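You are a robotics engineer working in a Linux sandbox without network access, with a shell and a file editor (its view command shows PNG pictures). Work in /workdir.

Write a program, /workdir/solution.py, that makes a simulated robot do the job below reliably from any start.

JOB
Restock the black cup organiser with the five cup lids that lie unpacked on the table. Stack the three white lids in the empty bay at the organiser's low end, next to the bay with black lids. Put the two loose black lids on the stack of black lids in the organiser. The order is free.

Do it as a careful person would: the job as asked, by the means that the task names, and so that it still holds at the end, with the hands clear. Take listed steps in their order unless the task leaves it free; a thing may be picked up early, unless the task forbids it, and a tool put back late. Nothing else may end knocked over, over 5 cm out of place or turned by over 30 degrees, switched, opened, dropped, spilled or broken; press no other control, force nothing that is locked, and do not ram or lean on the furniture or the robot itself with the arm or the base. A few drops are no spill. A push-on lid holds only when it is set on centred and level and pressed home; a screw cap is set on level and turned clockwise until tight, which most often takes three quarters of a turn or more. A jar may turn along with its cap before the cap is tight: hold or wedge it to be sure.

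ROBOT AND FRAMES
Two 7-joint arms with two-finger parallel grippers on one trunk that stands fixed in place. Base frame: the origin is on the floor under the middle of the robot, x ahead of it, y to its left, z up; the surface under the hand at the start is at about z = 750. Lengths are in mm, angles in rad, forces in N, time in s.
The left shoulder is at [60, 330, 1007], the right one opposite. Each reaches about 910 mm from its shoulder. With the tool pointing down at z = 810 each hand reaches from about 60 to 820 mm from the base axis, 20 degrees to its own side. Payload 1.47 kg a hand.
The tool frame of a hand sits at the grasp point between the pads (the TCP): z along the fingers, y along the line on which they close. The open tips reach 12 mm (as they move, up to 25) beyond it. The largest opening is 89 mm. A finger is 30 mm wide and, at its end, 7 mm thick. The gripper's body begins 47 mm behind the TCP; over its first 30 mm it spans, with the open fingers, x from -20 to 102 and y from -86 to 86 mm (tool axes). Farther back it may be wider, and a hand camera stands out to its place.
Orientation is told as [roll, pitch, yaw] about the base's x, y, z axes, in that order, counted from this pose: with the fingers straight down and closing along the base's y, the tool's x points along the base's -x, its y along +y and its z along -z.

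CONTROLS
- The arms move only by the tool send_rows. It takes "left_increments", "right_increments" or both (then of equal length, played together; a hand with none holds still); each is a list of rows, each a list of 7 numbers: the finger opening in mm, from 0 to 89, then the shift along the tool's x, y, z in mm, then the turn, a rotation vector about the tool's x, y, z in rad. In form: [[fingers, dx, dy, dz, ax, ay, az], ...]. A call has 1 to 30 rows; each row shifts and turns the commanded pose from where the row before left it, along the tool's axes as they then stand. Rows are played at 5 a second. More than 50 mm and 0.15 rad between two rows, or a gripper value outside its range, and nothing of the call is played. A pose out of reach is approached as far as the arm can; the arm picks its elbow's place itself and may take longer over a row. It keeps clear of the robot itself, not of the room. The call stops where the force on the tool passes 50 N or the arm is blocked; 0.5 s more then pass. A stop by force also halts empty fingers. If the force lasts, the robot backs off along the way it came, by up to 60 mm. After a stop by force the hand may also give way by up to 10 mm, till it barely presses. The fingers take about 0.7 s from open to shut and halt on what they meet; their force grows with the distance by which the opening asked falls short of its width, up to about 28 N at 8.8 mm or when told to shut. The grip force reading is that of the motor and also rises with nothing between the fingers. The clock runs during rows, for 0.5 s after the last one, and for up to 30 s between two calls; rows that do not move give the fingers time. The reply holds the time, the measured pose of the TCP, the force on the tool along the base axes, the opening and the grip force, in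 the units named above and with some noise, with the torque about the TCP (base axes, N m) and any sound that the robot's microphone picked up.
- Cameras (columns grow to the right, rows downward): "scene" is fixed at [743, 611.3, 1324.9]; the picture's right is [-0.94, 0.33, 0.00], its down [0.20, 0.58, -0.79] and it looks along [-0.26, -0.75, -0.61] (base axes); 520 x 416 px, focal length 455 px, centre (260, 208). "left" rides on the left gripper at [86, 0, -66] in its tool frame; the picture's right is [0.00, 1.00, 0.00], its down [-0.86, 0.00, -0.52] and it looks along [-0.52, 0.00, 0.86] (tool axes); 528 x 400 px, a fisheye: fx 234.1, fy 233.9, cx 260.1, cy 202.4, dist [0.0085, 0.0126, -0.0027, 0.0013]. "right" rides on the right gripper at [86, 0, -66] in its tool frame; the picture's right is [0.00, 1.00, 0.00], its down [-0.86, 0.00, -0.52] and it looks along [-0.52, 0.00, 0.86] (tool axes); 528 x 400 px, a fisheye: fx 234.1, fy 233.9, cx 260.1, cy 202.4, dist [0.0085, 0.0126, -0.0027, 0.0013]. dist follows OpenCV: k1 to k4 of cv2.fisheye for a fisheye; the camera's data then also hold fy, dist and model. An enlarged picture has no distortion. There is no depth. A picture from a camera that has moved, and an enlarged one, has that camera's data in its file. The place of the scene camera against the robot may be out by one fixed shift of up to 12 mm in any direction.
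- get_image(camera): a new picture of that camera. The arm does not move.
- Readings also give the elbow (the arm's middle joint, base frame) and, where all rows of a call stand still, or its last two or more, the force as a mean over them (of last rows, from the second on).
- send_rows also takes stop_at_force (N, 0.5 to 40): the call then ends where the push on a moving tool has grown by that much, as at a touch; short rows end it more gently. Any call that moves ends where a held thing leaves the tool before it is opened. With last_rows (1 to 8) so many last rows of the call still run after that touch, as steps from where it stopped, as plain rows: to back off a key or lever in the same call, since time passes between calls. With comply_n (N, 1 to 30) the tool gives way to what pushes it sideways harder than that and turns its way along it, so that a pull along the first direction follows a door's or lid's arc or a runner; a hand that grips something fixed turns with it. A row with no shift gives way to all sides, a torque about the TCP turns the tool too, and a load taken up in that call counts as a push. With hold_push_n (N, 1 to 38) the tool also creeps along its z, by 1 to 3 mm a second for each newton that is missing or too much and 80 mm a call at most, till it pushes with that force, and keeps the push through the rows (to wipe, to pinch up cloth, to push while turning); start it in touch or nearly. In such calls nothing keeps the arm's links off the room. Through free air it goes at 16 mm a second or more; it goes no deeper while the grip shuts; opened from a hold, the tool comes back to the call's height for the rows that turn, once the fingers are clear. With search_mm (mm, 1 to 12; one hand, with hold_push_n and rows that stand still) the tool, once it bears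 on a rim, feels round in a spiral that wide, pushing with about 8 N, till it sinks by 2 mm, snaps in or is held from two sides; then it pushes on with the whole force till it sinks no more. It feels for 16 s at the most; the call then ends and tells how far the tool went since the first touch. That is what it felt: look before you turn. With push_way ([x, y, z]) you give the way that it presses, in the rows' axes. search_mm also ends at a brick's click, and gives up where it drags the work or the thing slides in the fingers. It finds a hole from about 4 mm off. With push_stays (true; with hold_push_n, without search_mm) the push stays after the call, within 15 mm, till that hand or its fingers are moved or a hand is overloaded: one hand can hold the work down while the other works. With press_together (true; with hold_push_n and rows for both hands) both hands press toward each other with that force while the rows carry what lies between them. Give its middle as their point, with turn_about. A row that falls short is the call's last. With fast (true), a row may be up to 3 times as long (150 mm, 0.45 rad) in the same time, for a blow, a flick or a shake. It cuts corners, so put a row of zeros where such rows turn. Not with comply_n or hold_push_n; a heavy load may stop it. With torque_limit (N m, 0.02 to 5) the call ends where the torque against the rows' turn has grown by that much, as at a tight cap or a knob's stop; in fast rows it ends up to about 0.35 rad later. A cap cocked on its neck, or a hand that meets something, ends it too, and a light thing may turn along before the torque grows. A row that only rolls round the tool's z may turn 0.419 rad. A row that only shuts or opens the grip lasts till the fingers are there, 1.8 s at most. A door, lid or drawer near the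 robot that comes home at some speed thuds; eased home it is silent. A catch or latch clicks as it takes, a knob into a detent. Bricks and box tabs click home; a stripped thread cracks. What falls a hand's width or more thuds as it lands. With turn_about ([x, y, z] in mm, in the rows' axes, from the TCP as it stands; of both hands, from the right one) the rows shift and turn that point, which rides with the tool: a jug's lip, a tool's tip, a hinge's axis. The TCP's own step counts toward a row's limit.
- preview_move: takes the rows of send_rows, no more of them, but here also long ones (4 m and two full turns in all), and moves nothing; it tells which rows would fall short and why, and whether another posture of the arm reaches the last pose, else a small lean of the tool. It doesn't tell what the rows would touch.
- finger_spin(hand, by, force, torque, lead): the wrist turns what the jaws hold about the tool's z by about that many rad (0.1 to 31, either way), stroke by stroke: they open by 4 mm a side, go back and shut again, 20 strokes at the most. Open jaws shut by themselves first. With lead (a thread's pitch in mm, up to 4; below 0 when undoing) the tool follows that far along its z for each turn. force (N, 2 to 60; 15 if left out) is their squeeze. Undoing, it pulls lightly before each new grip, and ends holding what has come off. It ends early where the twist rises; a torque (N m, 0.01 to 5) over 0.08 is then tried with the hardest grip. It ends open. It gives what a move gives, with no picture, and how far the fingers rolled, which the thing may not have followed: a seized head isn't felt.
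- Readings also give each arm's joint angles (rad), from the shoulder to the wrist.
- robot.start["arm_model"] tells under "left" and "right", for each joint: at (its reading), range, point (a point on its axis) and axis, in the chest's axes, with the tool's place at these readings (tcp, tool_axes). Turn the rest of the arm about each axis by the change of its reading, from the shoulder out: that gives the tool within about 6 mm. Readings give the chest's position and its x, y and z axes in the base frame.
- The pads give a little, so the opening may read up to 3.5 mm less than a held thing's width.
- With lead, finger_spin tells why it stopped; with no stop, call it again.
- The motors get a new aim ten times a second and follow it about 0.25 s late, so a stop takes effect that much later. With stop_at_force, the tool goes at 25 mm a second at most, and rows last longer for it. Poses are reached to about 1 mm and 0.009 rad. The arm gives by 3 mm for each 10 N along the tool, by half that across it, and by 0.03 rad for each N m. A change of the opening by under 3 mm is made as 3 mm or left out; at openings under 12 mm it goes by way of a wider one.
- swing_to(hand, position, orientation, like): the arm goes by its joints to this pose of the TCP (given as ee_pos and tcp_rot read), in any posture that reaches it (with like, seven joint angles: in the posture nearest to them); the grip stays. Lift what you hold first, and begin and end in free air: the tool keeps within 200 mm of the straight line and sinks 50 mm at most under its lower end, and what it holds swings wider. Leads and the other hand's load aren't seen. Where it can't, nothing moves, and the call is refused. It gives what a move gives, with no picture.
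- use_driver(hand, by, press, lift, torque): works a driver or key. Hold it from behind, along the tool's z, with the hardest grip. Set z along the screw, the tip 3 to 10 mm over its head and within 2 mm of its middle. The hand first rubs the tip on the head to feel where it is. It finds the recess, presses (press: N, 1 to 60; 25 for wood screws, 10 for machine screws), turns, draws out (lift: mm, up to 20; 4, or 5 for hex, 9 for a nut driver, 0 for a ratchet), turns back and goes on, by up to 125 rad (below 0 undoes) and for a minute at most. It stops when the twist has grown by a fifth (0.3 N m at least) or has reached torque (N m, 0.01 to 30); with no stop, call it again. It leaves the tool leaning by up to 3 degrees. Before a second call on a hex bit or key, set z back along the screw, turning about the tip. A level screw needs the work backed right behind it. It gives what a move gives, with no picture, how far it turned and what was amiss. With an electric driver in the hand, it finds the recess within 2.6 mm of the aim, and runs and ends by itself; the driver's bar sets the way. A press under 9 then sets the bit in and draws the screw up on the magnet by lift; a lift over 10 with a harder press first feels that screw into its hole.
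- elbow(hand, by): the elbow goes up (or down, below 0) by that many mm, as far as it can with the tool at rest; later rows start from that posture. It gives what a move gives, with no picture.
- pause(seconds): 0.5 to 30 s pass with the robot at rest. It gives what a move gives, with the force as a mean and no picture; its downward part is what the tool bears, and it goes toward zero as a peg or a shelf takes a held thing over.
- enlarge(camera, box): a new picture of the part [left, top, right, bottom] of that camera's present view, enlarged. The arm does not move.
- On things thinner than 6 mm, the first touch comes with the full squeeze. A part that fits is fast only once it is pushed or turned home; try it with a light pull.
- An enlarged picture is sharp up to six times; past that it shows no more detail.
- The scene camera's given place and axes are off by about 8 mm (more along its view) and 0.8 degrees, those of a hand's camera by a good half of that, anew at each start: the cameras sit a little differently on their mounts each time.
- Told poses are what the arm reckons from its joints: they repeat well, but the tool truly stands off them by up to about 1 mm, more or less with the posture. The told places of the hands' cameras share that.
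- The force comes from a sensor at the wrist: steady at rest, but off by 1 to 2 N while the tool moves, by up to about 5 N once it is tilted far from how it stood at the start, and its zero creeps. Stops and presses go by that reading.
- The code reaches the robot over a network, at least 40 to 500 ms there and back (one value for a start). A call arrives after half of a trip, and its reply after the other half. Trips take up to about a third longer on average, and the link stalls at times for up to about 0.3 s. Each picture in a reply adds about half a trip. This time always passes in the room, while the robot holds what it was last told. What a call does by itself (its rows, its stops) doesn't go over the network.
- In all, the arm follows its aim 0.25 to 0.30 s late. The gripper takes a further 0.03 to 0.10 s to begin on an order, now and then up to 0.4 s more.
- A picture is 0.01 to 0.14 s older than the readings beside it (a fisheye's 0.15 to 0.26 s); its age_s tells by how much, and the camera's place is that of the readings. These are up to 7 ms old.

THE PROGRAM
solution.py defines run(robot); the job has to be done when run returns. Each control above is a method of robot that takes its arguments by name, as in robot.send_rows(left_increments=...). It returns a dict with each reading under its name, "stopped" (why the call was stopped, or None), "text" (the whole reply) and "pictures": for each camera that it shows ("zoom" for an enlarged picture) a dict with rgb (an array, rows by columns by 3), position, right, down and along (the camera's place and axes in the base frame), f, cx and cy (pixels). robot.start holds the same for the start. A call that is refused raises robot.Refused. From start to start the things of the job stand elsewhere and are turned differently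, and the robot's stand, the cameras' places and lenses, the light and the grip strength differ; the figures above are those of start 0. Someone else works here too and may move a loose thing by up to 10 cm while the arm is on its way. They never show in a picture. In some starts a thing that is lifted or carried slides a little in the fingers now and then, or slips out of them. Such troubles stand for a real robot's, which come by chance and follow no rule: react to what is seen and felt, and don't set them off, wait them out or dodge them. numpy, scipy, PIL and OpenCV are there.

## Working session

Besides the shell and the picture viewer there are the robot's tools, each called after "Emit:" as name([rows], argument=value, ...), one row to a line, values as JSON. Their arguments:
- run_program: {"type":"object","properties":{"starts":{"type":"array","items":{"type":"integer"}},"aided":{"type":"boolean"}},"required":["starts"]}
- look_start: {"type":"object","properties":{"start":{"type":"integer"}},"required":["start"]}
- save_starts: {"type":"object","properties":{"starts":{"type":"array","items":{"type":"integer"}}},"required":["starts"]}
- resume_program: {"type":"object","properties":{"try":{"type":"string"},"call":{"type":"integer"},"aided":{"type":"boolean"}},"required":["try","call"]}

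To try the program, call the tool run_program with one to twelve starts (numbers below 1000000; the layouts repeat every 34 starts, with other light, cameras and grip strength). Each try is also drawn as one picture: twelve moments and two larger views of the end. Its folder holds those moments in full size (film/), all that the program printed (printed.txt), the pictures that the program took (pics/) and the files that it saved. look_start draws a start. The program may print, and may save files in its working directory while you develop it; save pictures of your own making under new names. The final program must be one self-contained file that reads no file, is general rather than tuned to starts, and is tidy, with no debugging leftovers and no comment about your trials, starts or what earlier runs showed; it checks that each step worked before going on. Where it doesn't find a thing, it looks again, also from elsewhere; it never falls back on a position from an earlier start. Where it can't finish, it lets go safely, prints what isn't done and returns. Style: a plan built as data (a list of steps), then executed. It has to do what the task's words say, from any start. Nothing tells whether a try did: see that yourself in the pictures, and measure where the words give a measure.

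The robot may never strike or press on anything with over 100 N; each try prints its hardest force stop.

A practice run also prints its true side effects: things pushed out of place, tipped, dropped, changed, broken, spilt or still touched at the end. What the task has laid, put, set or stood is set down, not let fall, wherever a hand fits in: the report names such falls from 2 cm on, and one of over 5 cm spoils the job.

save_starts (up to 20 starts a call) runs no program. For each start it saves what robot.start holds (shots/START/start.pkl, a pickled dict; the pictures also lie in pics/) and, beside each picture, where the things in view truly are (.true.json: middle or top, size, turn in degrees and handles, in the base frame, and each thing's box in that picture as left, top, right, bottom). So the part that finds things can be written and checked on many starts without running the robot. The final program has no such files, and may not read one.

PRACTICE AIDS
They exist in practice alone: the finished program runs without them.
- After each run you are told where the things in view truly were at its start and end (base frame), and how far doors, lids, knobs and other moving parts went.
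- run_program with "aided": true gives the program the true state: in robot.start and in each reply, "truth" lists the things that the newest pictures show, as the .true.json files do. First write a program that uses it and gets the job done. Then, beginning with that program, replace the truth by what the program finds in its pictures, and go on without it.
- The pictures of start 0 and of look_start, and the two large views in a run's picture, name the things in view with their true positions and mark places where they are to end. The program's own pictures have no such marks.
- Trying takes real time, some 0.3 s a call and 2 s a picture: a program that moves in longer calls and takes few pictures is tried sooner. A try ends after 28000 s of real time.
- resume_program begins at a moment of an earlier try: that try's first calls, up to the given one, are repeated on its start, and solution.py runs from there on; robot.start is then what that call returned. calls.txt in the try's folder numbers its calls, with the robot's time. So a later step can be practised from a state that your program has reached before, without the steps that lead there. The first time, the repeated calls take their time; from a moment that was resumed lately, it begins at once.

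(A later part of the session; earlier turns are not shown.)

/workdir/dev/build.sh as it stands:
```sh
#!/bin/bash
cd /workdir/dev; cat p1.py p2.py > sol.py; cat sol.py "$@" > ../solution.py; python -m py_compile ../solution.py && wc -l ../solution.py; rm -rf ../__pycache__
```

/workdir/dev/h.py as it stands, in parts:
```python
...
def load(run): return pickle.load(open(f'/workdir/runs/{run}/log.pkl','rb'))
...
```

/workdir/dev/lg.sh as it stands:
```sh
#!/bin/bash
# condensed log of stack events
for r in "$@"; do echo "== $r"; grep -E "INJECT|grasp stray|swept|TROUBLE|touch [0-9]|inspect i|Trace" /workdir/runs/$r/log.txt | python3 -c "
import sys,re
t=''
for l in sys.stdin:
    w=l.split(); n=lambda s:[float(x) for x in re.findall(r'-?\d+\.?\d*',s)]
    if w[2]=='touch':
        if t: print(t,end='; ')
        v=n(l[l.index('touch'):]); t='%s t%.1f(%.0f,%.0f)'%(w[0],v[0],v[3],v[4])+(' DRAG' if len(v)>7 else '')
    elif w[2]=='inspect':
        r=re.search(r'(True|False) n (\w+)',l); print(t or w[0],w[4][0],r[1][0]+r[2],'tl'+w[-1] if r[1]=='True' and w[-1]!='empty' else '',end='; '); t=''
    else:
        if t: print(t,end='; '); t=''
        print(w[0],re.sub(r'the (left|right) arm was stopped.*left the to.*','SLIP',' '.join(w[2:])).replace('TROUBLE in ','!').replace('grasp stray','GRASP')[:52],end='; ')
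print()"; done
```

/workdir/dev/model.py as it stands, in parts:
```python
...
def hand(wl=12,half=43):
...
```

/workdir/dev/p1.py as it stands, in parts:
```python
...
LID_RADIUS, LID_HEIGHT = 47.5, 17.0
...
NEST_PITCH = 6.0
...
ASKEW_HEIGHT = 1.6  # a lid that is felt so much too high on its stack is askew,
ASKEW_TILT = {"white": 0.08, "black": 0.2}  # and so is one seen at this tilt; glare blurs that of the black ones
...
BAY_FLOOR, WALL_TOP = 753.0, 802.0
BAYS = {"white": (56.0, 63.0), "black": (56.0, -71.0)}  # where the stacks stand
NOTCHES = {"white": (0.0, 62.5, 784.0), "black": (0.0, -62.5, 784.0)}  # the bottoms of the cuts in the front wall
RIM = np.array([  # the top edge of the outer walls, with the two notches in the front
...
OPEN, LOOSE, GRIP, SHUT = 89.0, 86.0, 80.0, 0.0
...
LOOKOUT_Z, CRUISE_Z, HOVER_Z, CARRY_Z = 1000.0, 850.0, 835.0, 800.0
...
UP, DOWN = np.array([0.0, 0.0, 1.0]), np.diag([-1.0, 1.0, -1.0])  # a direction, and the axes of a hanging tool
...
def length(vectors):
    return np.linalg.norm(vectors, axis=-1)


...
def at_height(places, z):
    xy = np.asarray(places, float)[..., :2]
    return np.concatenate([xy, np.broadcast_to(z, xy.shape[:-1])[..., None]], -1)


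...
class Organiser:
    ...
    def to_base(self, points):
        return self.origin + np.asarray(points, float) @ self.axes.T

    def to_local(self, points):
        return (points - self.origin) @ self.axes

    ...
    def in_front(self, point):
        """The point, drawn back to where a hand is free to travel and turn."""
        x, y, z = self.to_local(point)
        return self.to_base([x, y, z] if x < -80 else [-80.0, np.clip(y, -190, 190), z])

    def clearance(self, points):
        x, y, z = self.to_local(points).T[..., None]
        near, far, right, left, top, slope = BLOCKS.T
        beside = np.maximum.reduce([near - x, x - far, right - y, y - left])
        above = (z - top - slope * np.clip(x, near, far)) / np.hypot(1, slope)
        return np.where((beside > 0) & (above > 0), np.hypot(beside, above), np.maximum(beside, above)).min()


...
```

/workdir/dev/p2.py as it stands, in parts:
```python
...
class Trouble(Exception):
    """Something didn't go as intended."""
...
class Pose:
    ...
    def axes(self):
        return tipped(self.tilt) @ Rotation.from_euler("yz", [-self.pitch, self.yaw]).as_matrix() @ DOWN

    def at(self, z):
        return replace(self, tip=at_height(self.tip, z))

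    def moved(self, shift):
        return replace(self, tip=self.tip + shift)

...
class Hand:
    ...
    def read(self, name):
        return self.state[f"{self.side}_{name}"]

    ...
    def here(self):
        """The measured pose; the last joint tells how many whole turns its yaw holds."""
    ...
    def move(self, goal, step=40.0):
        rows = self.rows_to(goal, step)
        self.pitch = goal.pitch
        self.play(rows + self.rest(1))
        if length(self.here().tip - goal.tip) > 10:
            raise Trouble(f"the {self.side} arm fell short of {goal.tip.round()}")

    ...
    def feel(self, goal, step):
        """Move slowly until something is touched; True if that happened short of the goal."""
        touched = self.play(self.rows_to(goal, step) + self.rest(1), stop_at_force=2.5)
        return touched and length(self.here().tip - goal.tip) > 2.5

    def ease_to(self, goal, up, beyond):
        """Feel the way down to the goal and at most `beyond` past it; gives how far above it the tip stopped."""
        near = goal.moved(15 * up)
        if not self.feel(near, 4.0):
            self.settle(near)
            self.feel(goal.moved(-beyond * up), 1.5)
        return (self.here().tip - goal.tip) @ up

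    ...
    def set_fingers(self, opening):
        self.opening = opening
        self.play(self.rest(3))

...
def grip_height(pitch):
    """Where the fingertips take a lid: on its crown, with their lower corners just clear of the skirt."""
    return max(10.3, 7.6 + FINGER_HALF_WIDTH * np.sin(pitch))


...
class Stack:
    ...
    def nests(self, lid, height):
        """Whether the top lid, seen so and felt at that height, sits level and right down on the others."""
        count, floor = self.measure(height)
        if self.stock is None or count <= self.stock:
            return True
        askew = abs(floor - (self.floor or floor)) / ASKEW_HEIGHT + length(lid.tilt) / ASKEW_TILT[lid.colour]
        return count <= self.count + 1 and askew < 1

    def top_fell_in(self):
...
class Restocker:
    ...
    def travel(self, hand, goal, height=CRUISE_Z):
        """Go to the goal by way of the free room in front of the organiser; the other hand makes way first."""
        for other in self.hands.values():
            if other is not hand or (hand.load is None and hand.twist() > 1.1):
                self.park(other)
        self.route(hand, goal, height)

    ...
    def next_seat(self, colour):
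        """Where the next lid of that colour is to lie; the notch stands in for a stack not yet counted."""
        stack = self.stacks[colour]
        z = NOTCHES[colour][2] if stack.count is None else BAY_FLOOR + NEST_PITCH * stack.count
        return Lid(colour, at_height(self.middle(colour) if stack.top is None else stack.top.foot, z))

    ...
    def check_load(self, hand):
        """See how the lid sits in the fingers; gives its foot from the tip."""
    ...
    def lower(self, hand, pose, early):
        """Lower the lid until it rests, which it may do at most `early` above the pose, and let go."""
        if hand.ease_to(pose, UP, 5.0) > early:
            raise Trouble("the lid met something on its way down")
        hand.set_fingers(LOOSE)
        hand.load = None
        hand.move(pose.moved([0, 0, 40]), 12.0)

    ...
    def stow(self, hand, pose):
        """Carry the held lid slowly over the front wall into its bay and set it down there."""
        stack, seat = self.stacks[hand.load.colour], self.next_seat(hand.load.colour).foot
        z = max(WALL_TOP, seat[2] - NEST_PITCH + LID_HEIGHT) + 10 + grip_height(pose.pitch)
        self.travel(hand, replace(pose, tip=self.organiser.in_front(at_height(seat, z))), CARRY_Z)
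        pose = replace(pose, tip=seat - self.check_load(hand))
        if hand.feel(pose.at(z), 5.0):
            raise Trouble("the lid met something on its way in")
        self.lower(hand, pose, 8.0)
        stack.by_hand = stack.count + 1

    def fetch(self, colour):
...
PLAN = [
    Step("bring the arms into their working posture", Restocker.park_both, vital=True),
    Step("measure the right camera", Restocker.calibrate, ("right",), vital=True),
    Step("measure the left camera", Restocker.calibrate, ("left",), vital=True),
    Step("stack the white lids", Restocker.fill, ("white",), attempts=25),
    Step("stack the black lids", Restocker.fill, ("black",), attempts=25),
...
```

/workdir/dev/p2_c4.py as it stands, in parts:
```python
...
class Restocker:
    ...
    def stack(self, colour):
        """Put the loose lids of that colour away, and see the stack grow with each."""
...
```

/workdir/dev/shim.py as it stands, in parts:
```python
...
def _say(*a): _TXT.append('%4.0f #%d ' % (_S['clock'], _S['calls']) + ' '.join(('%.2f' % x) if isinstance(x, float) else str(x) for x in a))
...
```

Emit:
run_program(starts=[124,125,126,127,128,129,130,131,132,133,134,135])

```text
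start 124: the program ran to its end; ended at 645 s after 320 calls; force stops 0; side effects: none; picture: runs/039_start124/film.png
truly, at the start (base frame, mm): cup lid middle [539.0, 235.0, 758.0], turned -178.0 degrees; front left organiser bay top [696.0, 63.0, 753.0], turned -90.0 degrees; cup lid middle [385.0, 56.0, 758.0], turned -9.0 degrees; cup lid middle [412.0, -123.0, 758.0], turned 27.0 degrees; cup lid middle [591.0, -272.0, 758.0], turned -71.0 degrees; front right organiser bay top [696.0, -63.0, 753.0], turned -90.0 degrees; cup lid middle [735.0, 233.0, 758.0], turned -20.0 degrees; cup lid middle [696.0, -63.0, 785.0], turned 30.0 degrees; cup lid middle [696.0, -63.0, 791.0], turned 120.0 degrees; plastic bag middle [480.0, 398.0, 765.0]; wooden tray middle [478.0, 386.0, 758.0], turned -89.0 degrees
truly, at the end (base frame, mm): cup lid middle [698.0, 69.0, 761.0], turned -178.0 degrees; front left organiser bay top [696.0, 63.0, 753.0], turned -90.0 degrees; cup lid middle [698.0, 69.0, 768.0], turned -9.0 degrees; cup lid middle [698.0, 69.0, 774.0], turned 30.0 degrees; cup lid middle [698.0, -64.0, 797.0], turned -79.0 degrees; front right organiser bay top [696.0, -63.0, 753.0], turned -90.0 degrees; cup lid middle [699.0, -64.0, 804.0], turned -86.0 degrees; cup lid middle [698.0, -64.0, 761.0], turned 30.0 degrees; cup lid middle [698.0, -64.0, 767.0], turned 120.0 degrees; cup lid middle [698.0, -64.0, 773.0], turned -150.0 degrees; cup lid middle [698.0, -64.0, 779.0], turned -60.0 degrees; cup lid middle [698.0, -64.0, 785.0], turned 30.0 degrees; cup lid middle [698.0, -64.0, 791.0], turned 120.0 degrees; plastic bag middle [480.0, 398.0, 765.0]; wooden tray middle [478.0, 386.0, 758.0], turned -89.0 degrees
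stack the black lids: the black lid has moved
All five lids are stacked.

start 125: the program ran to its end; ended at 830 s after 458 calls; force stops 0; side effects: none; picture: runs/039_start125/film.png
truly, at the start (base frame, mm): cup lid middle [421.0, 228.0, 758.0], turned 93.0 degrees; front left organiser bay top [646.0, 63.0, 753.0], turned -90.0 degrees; cup lid middle [337.0, 69.0, 758.0], turned 154.0 degrees; cup lid middle [340.0, -74.0, 758.0], turned 110.0 degrees; cup lid middle [452.0, -230.0, 758.0], turned -45.0 degrees; front right organiser bay top [646.0, -63.0, 753.0], turned -90.0 degrees; cup lid middle [696.0, 230.0, 758.0], turned -111.0 degrees; cup lid middle [646.0, -63.0, 785.0], turned 30.0 degrees; cup lid middle [646.0, -63.0, 791.0], turned 120.0 degrees; plastic bag middle [430.0, 398.0, 765.0]; wooden tray middle [428.0, 386.0, 758.0], turned -89.0 degrees; paper cup middle [826.0, -63.0, 923.0], turned 112.0 degrees; paper cup middle [826.0, -63.0, 907.0], turned 157.0 degrees; paper cup middle [826.0, -63.0, 892.0], turned -157.0 degrees; cup organiser middle [735.0, 8.0, 818.0], turned -90.0 degrees; paper cup middle [826.0, 42.0, 907.0], turned 68.0 degrees
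truly, at the end (base frame, mm): cup lid middle [648.0, 71.0, 767.0], turned 108.0 degrees; front left organiser bay top [646.0, 63.0, 753.0], turned -90.0 degrees; cup lid middle [648.0, 71.0, 761.0], turned 153.0 degrees; cup lid middle [648.0, 71.0, 773.0], turned 104.0 degrees; cup lid middle [647.0, -63.0, 797.0], turned -42.0 degrees; front right organiser bay top [646.0, -63.0, 753.0], turned -90.0 degrees; cup lid middle [647.0, -63.0, 803.0], turned -132.0 degrees; cup lid middle [647.0, -63.0, 761.0], turned 30.0 degrees; cup lid middle [647.0, -63.0, 767.0], turned 120.0 degrees; cup lid middle [647.0, -63.0, 773.0], turned -150.0 degrees; cup lid middle [647.0, -63.0, 779.0], turned -60.0 degrees; cup lid middle [647.0, -63.0, 785.0], turned 30.0 degrees; cup lid middle [647.0, -63.0, 791.0], turned 120.0 degrees; plastic bag middle [430.0, 398.0, 765.0]; wooden tray middle [428.0, 386.0, 758.0], turned -89.0 degrees
stack the white lids: the left arm was stopped: stopped in row 6 (left hand): the held thing left the tool; the commanded pose is now the measured one
stack the white lids: the left arm was stopped: stopped in row 4 (left hand): the held thing left the tool; the commanded pose is now the measured one
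stack the white lids: the left arm was stopped: stopped in row 14 (left hand): the held thing left the tool; the commanded pose is now the measured one
stack the black lids: the left arm was stopped: stopped in row 6 (left hand): the held thing left the tool; the commanded pose is now the measured one
All five lids are stacked.

start 126: the program ran to its end; ended at 704 s after 343 calls; force stops 0; side effects: none; picture: runs/039_start126/film.png
truly, at the start (base frame, mm): cup lid middle [509.0, 167.0, 758.0], turned 173.0 degrees; front left organiser bay top [696.0, 63.0, 753.0], turned -90.0 degrees; cup lid middle [398.0, 48.0, 758.0], turned -171.0 degrees; cup lid middle [386.0, -134.0, 758.0], turned 74.0 degrees; cup lid middle [506.0, -281.0, 758.0], turned 87.0 degrees; front right organiser bay top [695.0, -63.0, 753.0], turned -90.0 degrees; cup lid middle [705.0, 250.0, 758.0], turned 166.0 degrees; cup lid middle [696.0, -63.0, 785.0], turned 30.0 degrees; cup lid middle [696.0, -63.0, 791.0], turned 120.0 degrees; plastic bag middle [480.0, 398.0, 765.0]; wooden tray middle [478.0, 386.0, 758.0], turned -90.0 degrees; paper cup middle [876.0, 42.0, 907.0], turned 67.0 degrees; paper cup middle [876.0, 42.0, 892.0], turned 112.0 degrees; cup organiser middle [785.0, 8.0, 818.0], turned -90.0 degrees; paper cup middle [876.0, 42.0, 876.0], turned 157.0 degrees; paper cup middle [876.0, 42.0, 860.0], turned -158.0 degrees
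truly, at the end (base frame, mm): front left organiser bay top [696.0, 63.0, 753.0], turned -90.0 degrees; cup lid middle [696.0, 71.0, 767.0], turned -167.0 degrees; cup lid middle [696.0, 71.0, 773.0], turned 78.0 degrees; cup lid middle [698.0, -63.0, 798.0], turned 86.0 degrees; front right organiser bay top [695.0, -63.0, 753.0], turned -90.0 degrees; cup lid middle [698.0, -62.0, 804.0], turned 152.0 degrees; cup lid middle [698.0, -63.0, 761.0], turned 30.0 degrees; cup lid middle [698.0, -63.0, 767.0], turned 120.0 degrees; cup lid middle [698.0, -63.0, 773.0], turned -150.0 degrees; cup lid middle [698.0, -63.0, 779.0], turned -60.0 degrees; cup lid middle [698.0, -63.0, 785.0], turned 30.0 degrees; cup lid middle [698.0, -63.0, 791.0], turned 120.0 degrees; plastic bag middle [480.0, 398.0, 765.0]; wooden tray middle [478.0, 386.0, 758.0], turned -90.0 degrees
stack the white lids: the left arm was stopped: stopped in row 4 (left hand): the held thing left the tool; the commanded pose is now the measured one
stack the black lids: the right arm was stopped: stopped in row 4 (right hand): the held thing left the tool; the commanded pose is now the measured one
All five lids are stacked.

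start 127: the program ran to its end; ended at 513 s after 292 calls; force stops 0; side effects: none; picture: runs/039_start127/film.png
truly, at the start (base frame, mm): cup lid middle [542.0, 232.0, 758.0], turned -7.0 degrees; front left organiser bay top [696.0, 113.0, 753.0], turned -90.0 degrees; cup lid middle [427.0, 102.0, 758.0], turned -25.0 degrees; cup lid middle [481.0, -105.0, 758.0], turned 13.0 degrees; cup lid middle [659.0, -181.0, 758.0], turned -77.0 degrees; cup lid middle [760.0, 297.0, 758.0], turned -57.0 degrees; cup lid middle [696.0, -13.0, 785.0], turned 30.0 degrees; cup lid middle [696.0, -13.0, 791.0], turned 120.0 degrees; plastic bag middle [480.0, 448.0, 765.0]; wooden tray middle [478.0, 436.0, 758.0], turned -90.0 degrees; paper cup middle [876.0, -13.0, 923.0], turned 112.0 degrees; paper cup middle [876.0, -13.0, 907.0], turned 157.0 degrees; paper cup middle [876.0, -13.0, 892.0], turned -158.0 degrees
truly, at the end (base frame, mm): front left organiser bay top [696.0, 113.0, 753.0], turned -90.0 degrees; cup lid middle [697.0, 120.0, 767.0], turned -28.0 degrees; cup lid middle [697.0, 120.0, 773.0], turned 14.0 degrees; cup lid middle [697.0, -13.0, 797.0], turned -78.0 degrees; front right organiser bay top [695.0, -13.0, 753.0], turned -90.0 degrees; cup lid middle [697.0, -13.0, 803.0], turned -55.0 degrees; cup lid middle [697.0, -13.0, 761.0], turned 30.0 degrees; cup lid middle [697.0, -13.0, 767.0], turned 120.0 degrees; cup lid middle [697.0, -13.0, 773.0], turned -150.0 degrees; cup lid middle [697.0, -13.0, 779.0], turned -60.0 degrees; cup lid middle [697.0, -13.0, 785.0], turned 30.0 degrees; cup lid middle [697.0, -13.0, 791.0], turned 120.0 degrees; plastic bag middle [480.0, 448.0, 765.0]; wooden tray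 middle [478.0, 436.0, 758.0], turned -90.0 degrees; sponge middle [385.0, -870.0, 766.0]
stack the black lids: the black lid has moved
stack the black lids: the black lid is not where it was
All five lids are stacked.

start 128: the program ran to its end; ended at 583 s after 277 calls; force stops 0; side effects: none; picture: runs/039_start128/film.png
truly, at the start (base frame, mm): cup lid middle [569.0, 224.0, 758.0], turned -15.0 degrees; front left organiser bay top [746.0, 63.0, 753.0], turned -90.0 degrees; cup lid middle [440.0, 29.0, 758.0], turned 78.0 degrees; cup lid middle [520.0, -90.0, 758.0], turned -90.0 degrees; cup lid middle [582.0, -244.0, 758.0], turned 153.0 degrees; cup lid middle [772.0, 240.0, 758.0], turned -122.0 degrees; cup lid middle [746.0, -63.0, 785.0], turned 30.0 degrees; cup lid middle [746.0, -63.0, 791.0], turned 120.0 degrees; plastic bag middle [530.0, 398.0, 765.0]; wooden tray middle [528.0, 386.0, 758.0], turned -90.0 degrees
truly, at the end (base frame, mm): front left organiser bay top [746.0, 63.0, 753.0], turned -90.0 degrees; cup lid middle [747.0, 72.0, 767.0], turned 75.0 degrees; cup lid middle [747.0, 72.0, 774.0], turned -89.0 degrees; cup lid middle [746.0, -63.0, 798.0], turned 153.0 degrees; front right organiser bay top [745.0, -63.0, 753.0], turned -90.0 degrees; cup lid middle [746.0, -63.0, 804.0], turned -119.0 degrees; cup lid middle [746.0, -63.0, 761.0], turned 30.0 degrees; cup lid middle [746.0, -63.0, 767.0], turned 120.0 degrees; cup lid middle [746.0, -63.0, 773.0], turned -150.0 degrees; cup lid middle [746.0, -63.0, 779.0], turned -60.0 degrees; cup lid middle [746.0, -63.0, 785.0], turned 30.0 degrees; cup lid middle [746.0, -63.0, 791.0], turned 120.0 degrees; plastic bag middle [530.0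, 398.0, 765.0]; wooden tray middle [528.0, 386.0, 758.0], turned -90.0 degrees
All five lids are stacked.

start 129: the program ran to its end; ended at 659 s after 359 calls; force stops 0; side effects: none; picture: runs/039_start129/film.png
truly, at the start (base frame, mm): cup lid middle [590.0, 166.0, 758.0], turned -169.0 degrees; front left organiser bay top [746.0, 63.0, 753.0], turned -90.0 degrees; cup lid middle [520.0, 50.0, 758.0], turned -90.0 degrees; cup lid middle [481.0, -85.0, 758.0], turned 147.0 degrees; cup lid middle [598.0, -283.0, 758.0], turned -106.0 degrees; cup lid middle [749.0, 285.0, 758.0], turned -101.0 degrees; cup lid middle [746.0, -63.0, 785.0], turned 30.0 degrees; cup lid middle [746.0, -63.0, 791.0], turned 120.0 degrees; plastic bag middle [530.0, 398.0, 765.0]; wooden tray middle [528.0, 386.0, 758.0], turned -90.0 degrees
truly, at the end (base frame, mm): cup lid middle [748.0, 71.0, 768.0], turned -169.0 degrees; front left organiser bay top [746.0, 63.0, 753.0], turned -90.0 degrees; cup lid middle [748.0, 70.0, 774.0], turned 146.0 degrees; cup lid middle [746.0, -64.0, 797.0], turned -107.0 degrees; front right organiser bay top [745.0, -63.0, 753.0], turned -90.0 degrees; cup lid middle [746.0, -64.0, 803.0], turned -108.0 degrees; cup lid middle [746.0, -63.0, 761.0], turned 30.0 degrees; cup lid middle [746.0, -63.0, 767.0], turned 120.0 degrees; cup lid middle [746.0, -63.0, 773.0], turned -150.0 degrees; cup lid middle [746.0, -63.0, 779.0], turned -60.0 degrees; cup lid middle [746.0, -63.0, 785.0], turned 30.0 degrees; cup lid middle [746.0, -63.0, 791.0], turned 120.0 degrees; plastic bag middle [530.0, 398.0, 765.0]; wooden tray middle [528.0, 386.0, 758.0], turned -90.0 degrees
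stack the black lids: the right arm was stopped: stopped in row 6 (right hand): the held thing left the tool; the commanded pose is now the measured one
check the white stack again: the white stack is not in order
All five lids are stacked.

start 130: the program ran to its end; ended at 765 s after 488 calls; force stops 0; side effects: none; picture: runs/039_start130/film.png
truly, at the start (base frame, mm): cup lid middle [519.0, 271.0, 758.0], turned 106.0 degrees; front left organiser bay top [646.0, 113.0, 753.0], turned -90.0 degrees; cup lid middle [384.0, 102.0, 758.0], turned -98.0 degrees; cup lid middle [383.0, -72.0, 758.0], turned -109.0 degrees; cup lid middle [460.0, -229.0, 758.0], turned -104.0 degrees; front right organiser bay top [645.0, -13.0, 753.0], turned -90.0 degrees; cup lid middle [672.0, 286.0, 758.0], turned -153.0 degrees; cup lid middle [646.0, -13.0, 785.0], turned 30.0 degrees; cup lid middle [646.0, -13.0, 791.0], turned 120.0 degrees; plastic bag middle [430.0, 448.0, 765.0]; wooden tray middle [428.0, 436.0, 758.0], turned -90.0 degrees; paper cup middle [826.0, -13.0, 923.0], turned 112.0 degrees; paper cup middle [826.0, -13.0, 907.0], turned 157.0 degrees; cup organiser middle [735.0, 58.0, 818.0], turned -90.0 degrees; paper cup middle [826.0, 92.0, 907.0], turned 67.0 degrees; paper cup middle [826.0, 92.0, 892.0], turned 112.0 degrees
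truly, at the end (base frame, mm): cup lid middle [650.0, 123.0, 767.0], turned 106.0 degrees; front left organiser bay top [646.0, 113.0, 753.0], turned -90.0 degrees; cup lid middle [650.0, 123.0, 774.0], turned -112.0 degrees; cup lid middle [648.0, -14.0, 797.0], turned -104.0 degrees; front right organiser bay top [645.0, -13.0, 753.0], turned -90.0 degrees; cup lid middle [648.0, -14.0, 803.0], turned -149.0 degrees; cup lid middle [648.0, -14.0, 761.0], turned 31.0 degrees; cup lid middle [648.0, -14.0, 767.0], turned 121.0 degrees; cup lid middle [648.0, -14.0, 773.0], turned -149.0 degrees; cup lid middle [648.0, -14.0, 779.0], turned -59.0 degrees; cup lid middle [648.0, -14.0, 785.0], turned 31.0 degrees; cup lid middle [648.0, -14.0, 791.0], turned 121.0 degrees; plastic bag middle [430.0, 448.0, 765.0]; wooden tray middle [428.0, 436.0, 758.0], turned -90.0 degrees; paper cup middle [690.0, -820.0, 815.0], turned -70.0 degrees
stack the white lids: the left arm was stopped: stopped in row 7 (left hand): the held thing left the tool; the commanded pose is now the measured one
stack the white lids: the white lid has moved
stack the white lids: the white lid is not where it was
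stack the white lids: the left arm was stopped: stopped in row 6 (left hand): the held thing left the tool; the commanded pose is now the measured one
stack the black lids: the right arm was stopped: stopped in row 4 (right hand): the held thing left the tool; the commanded pose is now the measured one
stack the black lids: the right arm was stopped: stopped in row 22 (right hand): the held thing left the tool; the commanded pose is now the measured one
All five lids are stacked.

start 131: the program ran to its end; ended at 504 s after 294 calls; force stops 0; side effects: none; picture: runs/039_start131/film.png
truly, at the start (base frame, mm): cup lid middle [566.0, 107.0, 758.0], turned 11.0 degrees; front left organiser bay top [696.0, 63.0, 753.0], turned -90.0 degrees; cup lid middle [395.0, 53.0, 758.0], turned -131.0 degrees; cup lid middle [366.0, -122.0, 758.0], turned 8.0 degrees; cup lid middle [497.0, -234.0, 758.0], turned -62.0 degrees; cup lid middle [680.0, 230.0, 758.0], turned -90.0 degrees; cup lid middle [696.0, -63.0, 785.0], turned 30.0 degrees; cup lid middle [696.0, -63.0, 791.0], turned 120.0 degrees; plastic bag middle [480.0, 398.0, 765.0]; wooden tray middle [478.0, 386.0, 758.0], turned -90.0 degrees
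truly, at the end (base frame, mm): cup lid middle [697.0, 71.0, 761.0], turned 10.0 degrees; front left organiser bay top [696.0, 63.0, 753.0], turned -90.0 degrees; cup lid middle [697.0, 71.0, 767.0], turned -129.0 degrees; cup lid middle [697.0, 71.0, 773.0], turned 8.0 degrees; cup lid middle [697.0, -62.0, 797.0], turned -60.0 degrees; front right organiser bay top [695.0, -63.0, 753.0], turned -90.0 degrees; cup lid middle [698.0, -62.0, 803.0], turned -105.0 degrees; cup lid middle [698.0, -62.0, 761.0], turned 30.0 degrees; cup lid middle [698.0, -62.0, 767.0], turned 120.0 degrees; cup lid middle [698.0, -62.0, 773.0], turned -150.0 degrees; cup lid middle [698.0, -62.0, 779.0], turned -60.0 degrees; cup lid middle [698.0, -62.0, 785.0], turned 30.0 degrees; cup lid middle [698.0, -62.0, 791.0], turned 120.0 degrees; plastic bag middle [480.0, 398.0, 765.0]; wooden tray middle [478.0, 386.0, 758.0], turned -90.0 degrees
stack the white lids: the white lid has moved
stack the white lids: the white lid is not where it was
All five lids are stacked.

start 132: the program ran to its end; ended at 1266 s after 752 calls; force stops 0; side effects: none; picture: runs/039_start132/film.png
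truly, at the start (base frame, mm): cup lid middle [587.0, 213.0, 758.0], turned 154.0 degrees; front left organiser bay top [746.0, 63.0, 753.0], turned -90.0 degrees; cup lid middle [553.0, 34.0, 758.0], turned -152.0 degrees; cup lid middle [520.0, -90.0, 758.0], turned -90.0 degrees; cup lid middle [592.0, -244.0, 758.0], turned -137.0 degrees; cup lid middle [784.0, 310.0, 758.0], turned -117.0 degrees; cup lid middle [746.0, -63.0, 785.0], turned 30.0 degrees; cup lid middle [746.0, -63.0, 791.0], turned 120.0 degrees; plastic bag middle [530.0, 398.0, 765.0]; wooden tray middle [528.0, 386.0, 758.0], turned -90.0 degrees
truly, at the end (base frame, mm): cup lid middle [752.0, 75.0, 767.0], turned 144.0 degrees; front left organiser bay top [747.0, 63.0, 753.0], turned -90.0 degrees; cup lid middle [752.0, 75.0, 774.0], turned -90.0 degrees; cup lid middle [748.0, -63.0, 797.0], turned -134.0 degrees; front right organiser bay top [747.0, -63.0, 753.0], turned -90.0 degrees; cup lid middle [748.0, -63.0, 803.0], turned -132.0 degrees; cup lid middle [748.0, -63.0, 761.0], turned 30.0 degrees; cup lid middle [748.0, -63.0, 767.0], turned 120.0 degrees; cup lid middle [748.0, -63.0, 773.0], turned -150.0 degrees; cup lid middle [748.0, -63.0, 779.0], turned -60.0 degrees; cup lid middle [748.0, -63.0, 785.0], turned 30.0 degrees; cup lid middle [748.0, -63.0, 791.0], turned 120.0 degrees; plastic bag middle [530.0, 398.0, 765.0]; wooden tray middle [528.0, 386.0, 758.0], turned -90.0 degrees
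stack the white lids: the left arm was stopped: stopped in row 1 (left hand): the held thing left the tool; the commanded pose is now the measured one
stack the white lids: the left arm was stopped: stopped in row 4 (left hand): the held thing left the tool; the commanded pose is now the measured one
stack the white lids: the left arm was stopped: stopped in row 4 (left hand): the held thing left the tool; the commanded pose is now the measured one
stack the white lids: the left arm was stopped: stopped in row 21 (left hand): the held thing left the tool; the commanded pose is now the measured one
stack the white lids: the lid met something on its way down
stack the white lids: the lid met something on its way down
stack the white lids: the left arm was stopped: stopped in row 4 (left hand): the held thing left the tool; the commanded pose is now the measured one
stack the black lids: the right arm was stopped: stopped in row 20 (right hand): the held thing left the tool; the commanded pose is now the measured one
All five lids are stacked.

start 133: the program ran to its end; ended at 706 s after 407 calls; force stops 0; side effects: none; picture: runs/039_start133/film.png
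truly, at the start (base frame, mm): cup lid middle [557.0, 132.0, 758.0], turned 137.0 degrees; front left organiser bay top [746.0, 13.0, 753.0], turned -90.0 degrees; cup lid middle [414.0, 5.0, 758.0], turned -109.0 degrees; cup lid middle [455.0, -146.0, 758.0], turned 116.0 degrees; cup lid middle [693.0, -267.0, 758.0], turned -162.0 degrees; cup lid middle [755.0, 188.0, 758.0], turned 18.0 degrees; cup lid middle [746.0, -113.0, 785.0], turned 30.0 degrees; cup lid middle [746.0, -113.0, 791.0], turned 120.0 degrees; plastic bag middle [530.0, 348.0, 765.0]; wooden tray middle [528.0, 336.0, 758.0], turned -90.0 degrees
truly, at the end (base frame, mm): front left organiser bay top [746.0, 13.0, 753.0], turned -90.0 degrees; cup lid middle [747.0, 23.0, 767.0], turned -109.0 degrees; cup lid middle [747.0, 23.0, 773.0], turned 116.0 degrees; cup lid middle [746.0, -111.0, 797.0], turned -155.0 degrees; front right organiser bay top [745.0, -113.0, 753.0], turned -90.0 degrees; cup lid middle [746.0, -111.0, 803.0], turned 3.0 degrees; cup lid middle [746.0, -111.0, 761.0], turned 30.0 degrees; cup lid middle [746.0, -111.0, 767.0], turned 120.0 degrees; cup lid middle [746.0, -111.0, 773.0], turned -150.0 degrees; cup lid middle [746.0, -111.0, 779.0], turned -60.0 degrees; cup lid middle [746.0, -111.0, 785.0], turned 30.0 degrees; cup lid middle [746.0, -111.0, 791.0], turned 120.0 degrees; plastic bag middle [530.0, 348.0, 765.0]; wooden tray middle [528.0, 336.0, 758.0], turned -90.0 degrees
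stack the black lids: the right arm was stopped: stopped in row 5 (right hand): the held thing left the tool; the commanded pose is now the measured one
stack the black lids: the left arm was stopped: stopped in row 3 (left hand): the held thing left the tool; the commanded pose is now the measured one
stack the black lids: the left arm was stopped: stopped in row 4 (left hand): the held thing left the tool; the commanded pose is now the measured one
All five lids are stacked.

start 134: the program ran to its end; ended at 734 s after 438 calls; force stops 0; side effects: none; picture: runs/039_start134/film.png
truly, at the start (base frame, mm): cup lid middle [608.0, 152.0, 758.0], turned 27.0 degrees; front left organiser bay top [746.0, 13.0, 753.0], turned -90.0 degrees; cup lid middle [538.0, 8.0, 758.0], turned 7.0 degrees; cup lid middle [466.0, -170.0, 758.0], turned -23.0 degrees; cup lid middle [707.0, -254.0, 758.0], turned -10.0 degrees; cup lid middle [749.0, 146.0, 758.0], turned 179.0 degrees; cup lid middle [746.0, -113.0, 785.0], turned 30.0 degrees; cup lid middle [746.0, -113.0, 791.0], turned 120.0 degrees; plastic bag middle [530.0, 348.0, 765.0]; wooden tray middle [528.0, 336.0, 758.0], turned -90.0 degrees
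truly, at the end (base frame, mm): cup lid middle [749.0, 22.0, 767.0], turned 30.0 degrees; front left organiser bay top [746.0, 13.0, 753.0], turned -90.0 degrees; cup lid middle [749.0, 22.0, 761.0], turned 7.0 degrees; cup lid middle [749.0, 22.0, 773.0], turned -19.0 degrees; cup lid middle [747.0, -112.0, 797.0], turned -12.0 degrees; front right organiser bay top [745.0, -113.0, 753.0], turned -90.0 degrees; cup lid middle [748.0, -113.0, 803.0], turned 168.0 degrees; cup lid middle [747.0, -112.0, 761.0], turned 30.0 degrees; cup lid middle [747.0, -112.0, 767.0], turned 120.0 degrees; cup lid middle [747.0, -112.0, 773.0], turned -150.0 degrees; cup lid middle [747.0, -112.0, 779.0], turned -60.0 degrees; cup lid middle [747.0, -112.0, 785.0], turned 30.0 degrees; cup lid middle [747.0, -112.0, 791.0], turned 120.0 degrees; plastic bag middle [530.0, 348.0, 765.0]; wooden tray middle [528.0, 336.0, 758.0], turned -90.0 degrees
stack the black lids: the right arm was stopped: stopped in row 4 (right hand): the held thing left the tool; the commanded pose is now the measured one
stack the black lids: the right arm was stopped: stopped in row 26 (right hand): the held thing left the tool; the commanded pose is now the measured one
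stack the black lids: the left arm was stopped: stopped in row 4 (left hand): the held thing left the tool; the commanded pose is now the measured one
All five lids are stacked.

start 135: the program ran to its end; ended at 553 s after 286 calls; force stops 0; side effects: none; picture: runs/039_start135/film.png
truly, at the start (base frame, mm): cup lid middle [540.0, 199.0, 758.0], turned 179.0 degrees; front left organiser bay top [696.0, 63.0, 753.0], turned -90.0 degrees; cup lid middle [489.0, 42.0, 758.0], turned -58.0 degrees; cup lid middle [361.0, -100.0, 758.0], turned 8.0 degrees; cup lid middle [512.0, -293.0, 758.0], turned -105.0 degrees; cup lid middle [723.0, 234.0, 758.0], turned 100.0 degrees; cup lid middle [696.0, -63.0, 785.0], turned 30.0 degrees; cup lid middle [696.0, -63.0, 791.0], turned 120.0 degrees; plastic bag middle [480.0, 398.0, 765.0]; wooden tray middle [478.0, 386.0, 758.0], turned -90.0 degrees
truly, at the end (base frame, mm): cup lid middle [699.0, 72.0, 767.0], turned -176.0 degrees; front left organiser bay top [696.0, 63.0, 753.0], turned -90.0 degrees; cup lid middle [699.0, 72.0, 773.0], turned 8.0 degrees; cup lid middle [696.0, -61.0, 797.0], turned -104.0 degrees; front right organiser bay top [695.0, -63.0, 753.0], turned -90.0 degrees; cup lid middle [696.0, -61.0, 804.0], turned 85.0 degrees; cup lid middle [696.0, -62.0, 761.0], turned 31.0 degrees; cup lid middle [696.0, -62.0, 767.0], turned 121.0 degrees; cup lid middle [696.0, -62.0, 773.0], turned -149.0 degrees; cup lid middle [696.0, -62.0, 779.0], turned -59.0 degrees; cup lid middle [696.0, -62.0, 785.0], turned 31.0 degrees; cup lid middle [696.0, -61.0, 791.0], turned 121.0 degrees; plastic bag middle [480.0, 398.0, 765.0]; wooden tray middle [478.0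, 386.0, 758.0], turned -90.0 degrees
All five lids are stacked.
```

```bash
cd /workdir; cp solution.py dev/sol_v2.py; cat dev/x4.py; grep -l INJECT runs/*/log.txt | tr '\n' ' '; for r in $(grep -l INJECT runs/*/log.txt | cut -d/ -f2 | tail -8); do dev/lg.sh $r | cut -c1-700; done
```

```text
_lower = Restocker.lower
_INJ = {0: {'white': {0: (0, -22), 1: (0, -12)}, 'black': {0: (-10, 0)}},
        1: {'white': {1: (0, -22), 2: (3, 6)}, 'black': {1: (-5, 4)}},
        2: {'white': {0: (0, 10), 2: (-3, -16)}, 'black': {0: (-20, 0)}},
        3: {'white': {1: (3, -7), 2: (0, -26)}, 'black': {1: (-14, 0)}}}
def _inj(job, hand, pose, early):
    c = hand.load.colour
    n = WANTED[c] - job.missing(c)
    T = _INJ[_S.setdefault('k', int(hand.robot.start['left_ee_pos'][0] * 10) % 4)][c]
    if early == 8.0 and n in T:
        d = T.pop(n); _say('INJECT', c, n, d)
        hand.move(hand.here().moved([*d, 0])); hand.set_fingers(LOOSE); hand.load = None
        hand.move(hand.here().moved([0, 0, 30])); return
    _lower(job, hand, pose, early)
Restocker.lower = _inj
for _st in PLAN: _st.attempts = min(_st.attempts, 8)
runs/026_start10/log.txt runs/026_start14/log.txt runs/026_start33/log.txt runs/026_start9/log.txt runs/027_start12/log.txt runs/027_start13/log.txt runs/027_start15/log.txt runs/028_start16/log.txt runs/028_start17/log.txt runs/028_start19/log.txt runs/028_start21/log.txt runs/029_start17/log.txt runs/029_start19/log.txt runs/029_start20/log.txt == 027_start15
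39 !calibrate the right camera's views don't agree; 73 !calibrate the right camera's views don't agree; 106 !calibrate the right camera's views don't agree; 195 w T0 ; 216 INJECT white 0 (0, 10); 240 t753.3(-1,0) w T1 tl0; 296 t759.7(-1,0) w T2 tl0; 312 !grasp the fingers closed on nothing; 317 !centre_over the white lid is not where it was; 337 INJECT white 2 (-3, -16); 352 w F2 ; 389 t768.4(-5,-17) DRAG; 409 t766.9(-1,-11) w T3 tl11; 433 t783.6(-2,-0) b T6 tl0; 455 !stack SLIP; 473 t783.6(-1,-0) b T6 tl0; 503 INJECT black 0 (-20, 0); 516 b F6 ; 548 GRASP right yaw -0.89 pitch 0.00 room 9.12; 590 t783.1(-1,0) b T6 tl0; 642 t789.4(-1,0) b T7 tl0; 672 !stack SLIP; 698 t789.4(-1,0) b T7 tl0; 8
== 028_start16
87 w T0 ; 137 t753.3(-0,-0) w T1 tl0; 157 INJECT white 1 (0, -22); 170 w F1 ; 203 t763.6(-0,-13) DRAG w F1 ; 246 GRASP right yaw -0.56 pitch 0.04 room 9.62; 293 t753.2(-0,-1); 304 t753.3(0,-0) DRAG; 304 !inspect the white stack had to be moved off the wal; 320 t753.4(-1,-1) w T1 tl0; 368 t759.5(-1,0) w T2 tl0; 390 INJECT white 2 (3, 6); 411 t771.3(5,10) w F2 ; 438 GRASP left yaw 0.77 pitch 0.21 room 2.98; 477 t759.4(-1,-0) w T2 tl0; 530 t765.2(-1,0) w T3 tl0; 552 t782.0(-1,2) b T6 tl0; 603 t787.6(-1,2) b T7 tl0; 668 INJECT black 1 (-5, 4); 696 t799.4(-2,3) b F7 ; 743 GRASP left yaw 0.65 pitch 0.14 room 2.64; 786 t787.9(-1,2) b T7 tl0; 849 t793.8(-1,1) b T8 tl0; 872 t765.2(-1,0) w T3 tl0; 
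== 028_start17
80 w T0 ; 88 !pick the white lid has moved; 90 !centre_over the white lid is not where it was; 108 INJECT white 0 (0, -22); 128 t753.0(-0,1) w T1 tl0; 156 INJECT white 1 (0, -12); 184 t759.1(-1,1) w T2 tl0; 247 t764.9(-2,0) w T3 tl0; 269 t783.4(4,2) b T6 tl0; 287 INJECT black 0 (-10, 0); 304 t796.7(-10,4) b F6 ; 332 t795.9(-12,2) DRAG; 345 t794.7(-6,6) b F6 ; 377 GRASP left yaw 2.40 pitch 0.11 room 2.84; 422 t783.0(-0,3) b F6 ; 451 t782.9(-3,2) DRAG; 466 t783.1(-1,4) b F6 ; 494 t783.4(-2,1) DRAG; 509 t783.4(-1,3) b F6 ; 536 GRASP right yaw -0.75 pitch 0.00 room 3.69; 558 !fill the black stack doesn't grow; 574 t777.4(-0,1) b F6 ; 601 GRASP right yaw -0.75 pitch 0.00 room 3.88; 640 t771.5(-0,
== 028_start19
82 w T0 ; 99 INJECT white 0 (0, 10); 119 t753.4(-0,-0) w T1 tl0; 167 t759.6(-1,0) w T2 tl0; 184 INJECT white 2 (-3, -16); 196 w F2 ; 228 GRASP right yaw -0.65 pitch 0.07 room 5.05; 276 t759.5(-0,0) w T2 tl0; 319 t765.5(-0,1) w T3 tl0; 340 t784.1(0,2) b T6 tl0; 360 INJECT black 0 (-20, 0); 369 b F6 ; 395 GRASP right yaw -0.89 pitch 0.00 room 8.84; 426 !touch SLIP; 440 t794.6(2,-10) b F6 ; 468 t794.8(-1,-9) DRAG; 482 t794.5(2,-10) b F6 ; 508 GRASP right yaw -0.80 pitch 0.18 room 2.51; 543 t783.8(0,4); 552 t783.9(0,0) DRAG; 552 !inspect the black stack had to be moved off the wal; 566 t784.0(1,2) b T6 tl0; 571 !centre_over the black lid is not where it was; 616 t789.8(4,1) b F6 ; 640 GRASP righ
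== 028_start21
100 w T0 ; 154 t753.4(0,1) w T1 tl0; 179 INJECT white 1 (3, -7); 203 t762.1(-5,-8) w F1 ; 236 GRASP left yaw 2.44 pitch 0.35 room 15.05; 243 !grasp the fingers closed on nothing; 271 t762.0(-5,-9) w F1 ; 309 GRASP right yaw -0.52 pitch 0.04 room 8.90; 363 t753.7(0,1) w T1 tl0; 420 t759.5(-0,1) w T2 tl0; 483 INJECT white 2 (0, -26); 498 w F2 ; 535 t771.6(-1,-18) DRAG w F2 ; 585 GRASP right yaw -0.56 pitch 0.07 room 8.38; 637 t759.5(0,1); 649 t759.5(0,0) DRAG; 649 !inspect the white stack had to be moved off the wal; 668 t759.5(-1,1) w T2 tl0; 719 t765.6(-1,1) w T3 tl0; 745 t783.5(-0,4) b T6 tl0; 798 t789.3(-1,3) b T7 tl0; 833 INJECT black 1 (-14, 0); 855 b F7 ; 911 swept; 920 b F7 ; 966 GRASP
== 029_start17
80 w T0 ; 99 INJECT white 0 (0, -22); 120 t752.9(-1,1) w T1 tl0; 145 INJECT white 1 (0, -12); 175 t759.0(-1,0) w T2 tl0; 242 t765.4(-0,-0) w T3 tl1; 266 t783.2(-0,2) b T6 tl0; 284 INJECT black 0 (-10, 0); 302 t796.3(-8,1) b F6 ; 328 t796.3(-12,1); 338 t795.9(-12,1) DRAG; 354 t795.1(-11,1) b F6 ; 379 t794.9(-13,-0); 388 GRASP right yaw -2.40 pitch 0.14 room 3.61; 429 t783.1(-1,2) b T6 tl0; 474 t789.6(-1,2); 485 t789.6(-0,0) DRAG; 485 !inspect the black stack had to be moved off the wal; 500 t789.4(3,-1) b T7 tl0; 514 !pick the black lid has moved; 521 !centre_over the black lid is not where it was; 604 t795.9(-1,3) b T8 tl1; 628 t765.6(-1,-0) w T3 tl1; 
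== 029_start19
81 w T0 ; 89 !pick the white lid has moved; 91 !centre_over the white lid is not where it was; 109 INJECT white 0 (0, 10); 130 t753.7(0,-0); 141 t753.7(-0,-0) DRAG; 141 !inspect the white stack had to be moved off the wal; 160 t753.4(-0,-0) w T1 tl0; 207 t759.6(-1,0) w T2 tl0; 225 INJECT white 2 (-3, -16); 246 t770.9(-4,-17) w F2 ; 272 t770.5(-4,-18); 284 t770.5(-4,-18) DRAG; 300 t770.0(-2,-16) w F2 ; 327 t770.1(-4,-16); 340 GRASP right yaw -0.44 pitch 0.11 room 9.10; 386 t759.5(-1,-0); 397 t759.4(-0,-0) DRAG; 397 !inspect the white stack had to be moved off the wal; 414 t759.4(-1,0) w T2 tl0; 464 t765.4(-2,-0) w T3 tl0; 486 t784.0(1,3) b T6 tl0; 506 INJECT black 0 (-20, 0); 521 t802.0(-2,14
== 029_start20
49 !calibrate the organiser was not where it had been; 127 w T0 ; 177 t752.9(-2,1) w T1 tl0; 194 INJECT white 1 (0, -22); 215 t765.0(-1,-13) w F1 ; 242 t764.5(-1,-13); 254 t765.0(-1,-13) DRAG; 271 t764.3(-2,-13) w F1 ; 298 t763.9(-2,-13); 311 GRASP right yaw -0.54 pitch 0.04 room 9.66; 354 t753.2(-1,-0); 366 t753.3(-0,0) DRAG; 366 !inspect the white stack had to be moved off the wal; 383 t753.2(-1,1) w T1 tl0; 428 t759.3(-1,1) w T2 tl0; 446 INJECT white 2 (3, 6); 467 t768.9(2,10) w F2 ; 494 t768.7(2,8); 501 GRASP left yaw 0.78 pitch 0.21 room 3.07; 545 t759.1(-0,0) w T2 tl0; 594 t764.9(-1,0) w T3 tl0; 616 t783.3(0,2) b T6 tl0; 660 t789.1(0,2) b T7 tl0; 730 INJECT black 1 (-5, 4); 758 t799.5(
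```

```bash
cd /workdir/dev; cp p1.py p1_v2.py; cp p2.py p2_v2.py; python - <<'E'
s=open('p1.py').read()
s=s.replace('''NOTCHES = {"white"''','''DEEPEST_SEAT = 59.0  # a lid that goes down farther in than this may rub on the bay's back wall
NOTCHES = {"white"''')
s=s.replace('''    def clearance(self, points):''','''    def no_deeper(self, point, depth):
        x, y, z = self.to_local(point)
        return self.to_base([min(x, depth), y, z])

    def clearance(self, points):''')
open('p1.py','w').write(s)
s=open('p2.py').read()
s=s.replace('''        askew = abs(floor - (self.floor or floor)) / ASKEW_HEIGHT + length(lid.tilt) / ASKEW_TILT[lid.colour]
        return count <= self.count + 1 and askew < 1
''','''        askew = length(lid.tilt) / ASKEW_TILT[lid.colour]
        if count > self.count:
            askew += abs(floor - (self.floor or floor)) / ASKEW_HEIGHT
        return count <= self.count + 1 and askew < 1
''')
s=s.replace('''        stack, seat = self.stacks[hand.load.colour], self.next_seat(hand.load.colour).foot
        z = max(WALL_TOP, seat[2] - NEST_PITCH + LID_HEIGHT) + 10 + grip_height(pose.pitch)
        self.travel(hand, replace(pose, tip=self.organiser.in_front(at_height(seat, z))), CARRY_Z)
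        pose = replace(pose, tip=seat - self.check_load(hand))
        if hand.feel(pose.at(z), 5.0):
            raise Trouble("the lid met something on its way in")
        self.lower(hand, pose, 8.0)
        stack.by_hand = stack.count + 1
''','''        colour = hand.load.colour
        seat = self.organiser.no_deeper(self.next_seat(colour).foot, DEEPEST_SEAT)
        z = max(WALL_TOP, seat[2] - NEST_PITCH + LID_HEIGHT) + 10 + grip_height(pose.pitch)
        self.travel(hand, replace(pose, tip=self.organiser.in_front(at_height(seat, z))), CARRY_Z)
        pose = replace(pose, tip=seat - self.check_load(hand))
        over_bay = replace(pose, tip=self.organiser.no_deeper(pose.tip, BAYS[colour][0])).at(z)
        if hand.feel(over_bay, 5.0):
            raise Trouble("the lid met something on its way in")
        self.lower(hand, pose, 8.0)
        self.stacks[colour].by_hand = self.stacks[colour].count + 1
''')
open('p2.py','w').write(s)
E
cat > x6.py <<'E'

_lower = Restocker.lower
def _inj(job, hand, pose, early):
    c = hand.load.colour
    if early == 8.0 and c == 'white' and job.stacks[c].count == 0:
        _say('INJECT back wall')
        if hand.ease_to(pose, UP, 5.0) < early:
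            hand.move(hand.here().moved([0, 0, 1.5]))
            hand.feel(hand.here().moved(6 * job.organiser.axes[:, 0]), 1.0)
            hand.set_fingers(LOOSE); hand.load = None
            hand.move(hand.here().moved([0, 0, 40]), 12.0); return
    _lower(job, hand, pose, early)
Restocker.lower = _inj
del PLAN[4]
E
diff p2.py p2_v2.py; cd ..; dev/build.sh shim.py x6.py
```

```text
229,231c229
<         askew = length(lid.tilt) / ASKEW_TILT[lid.colour]
<         if count > self.count:
<             askew += abs(floor - (self.floor or floor)) / ASKEW_HEIGHT
---
>         askew = abs(floor - (self.floor or floor)) / ASKEW_HEIGHT + length(lid.tilt) / ASKEW_TILT[lid.colour]
586,587c584
<         colour = hand.load.colour
<         seat = self.organiser.no_deeper(self.next_seat(colour).foot, DEEPEST_SEAT)
---
>         stack, seat = self.stacks[hand.load.colour], self.next_seat(hand.load.colour).foot
591,592c588
<         over_bay = replace(pose, tip=self.organiser.no_deeper(pose.tip, BAYS[colour][0])).at(z)
<         if hand.feel(over_bay, 5.0):
---
>         if hand.feel(pose.at(z), 5.0):
595c591
<         self.stacks[colour].by_hand = self.stacks[colour].count + 1
---
>         stack.by_hand = stack.count + 1
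1256 ../solution.py
```

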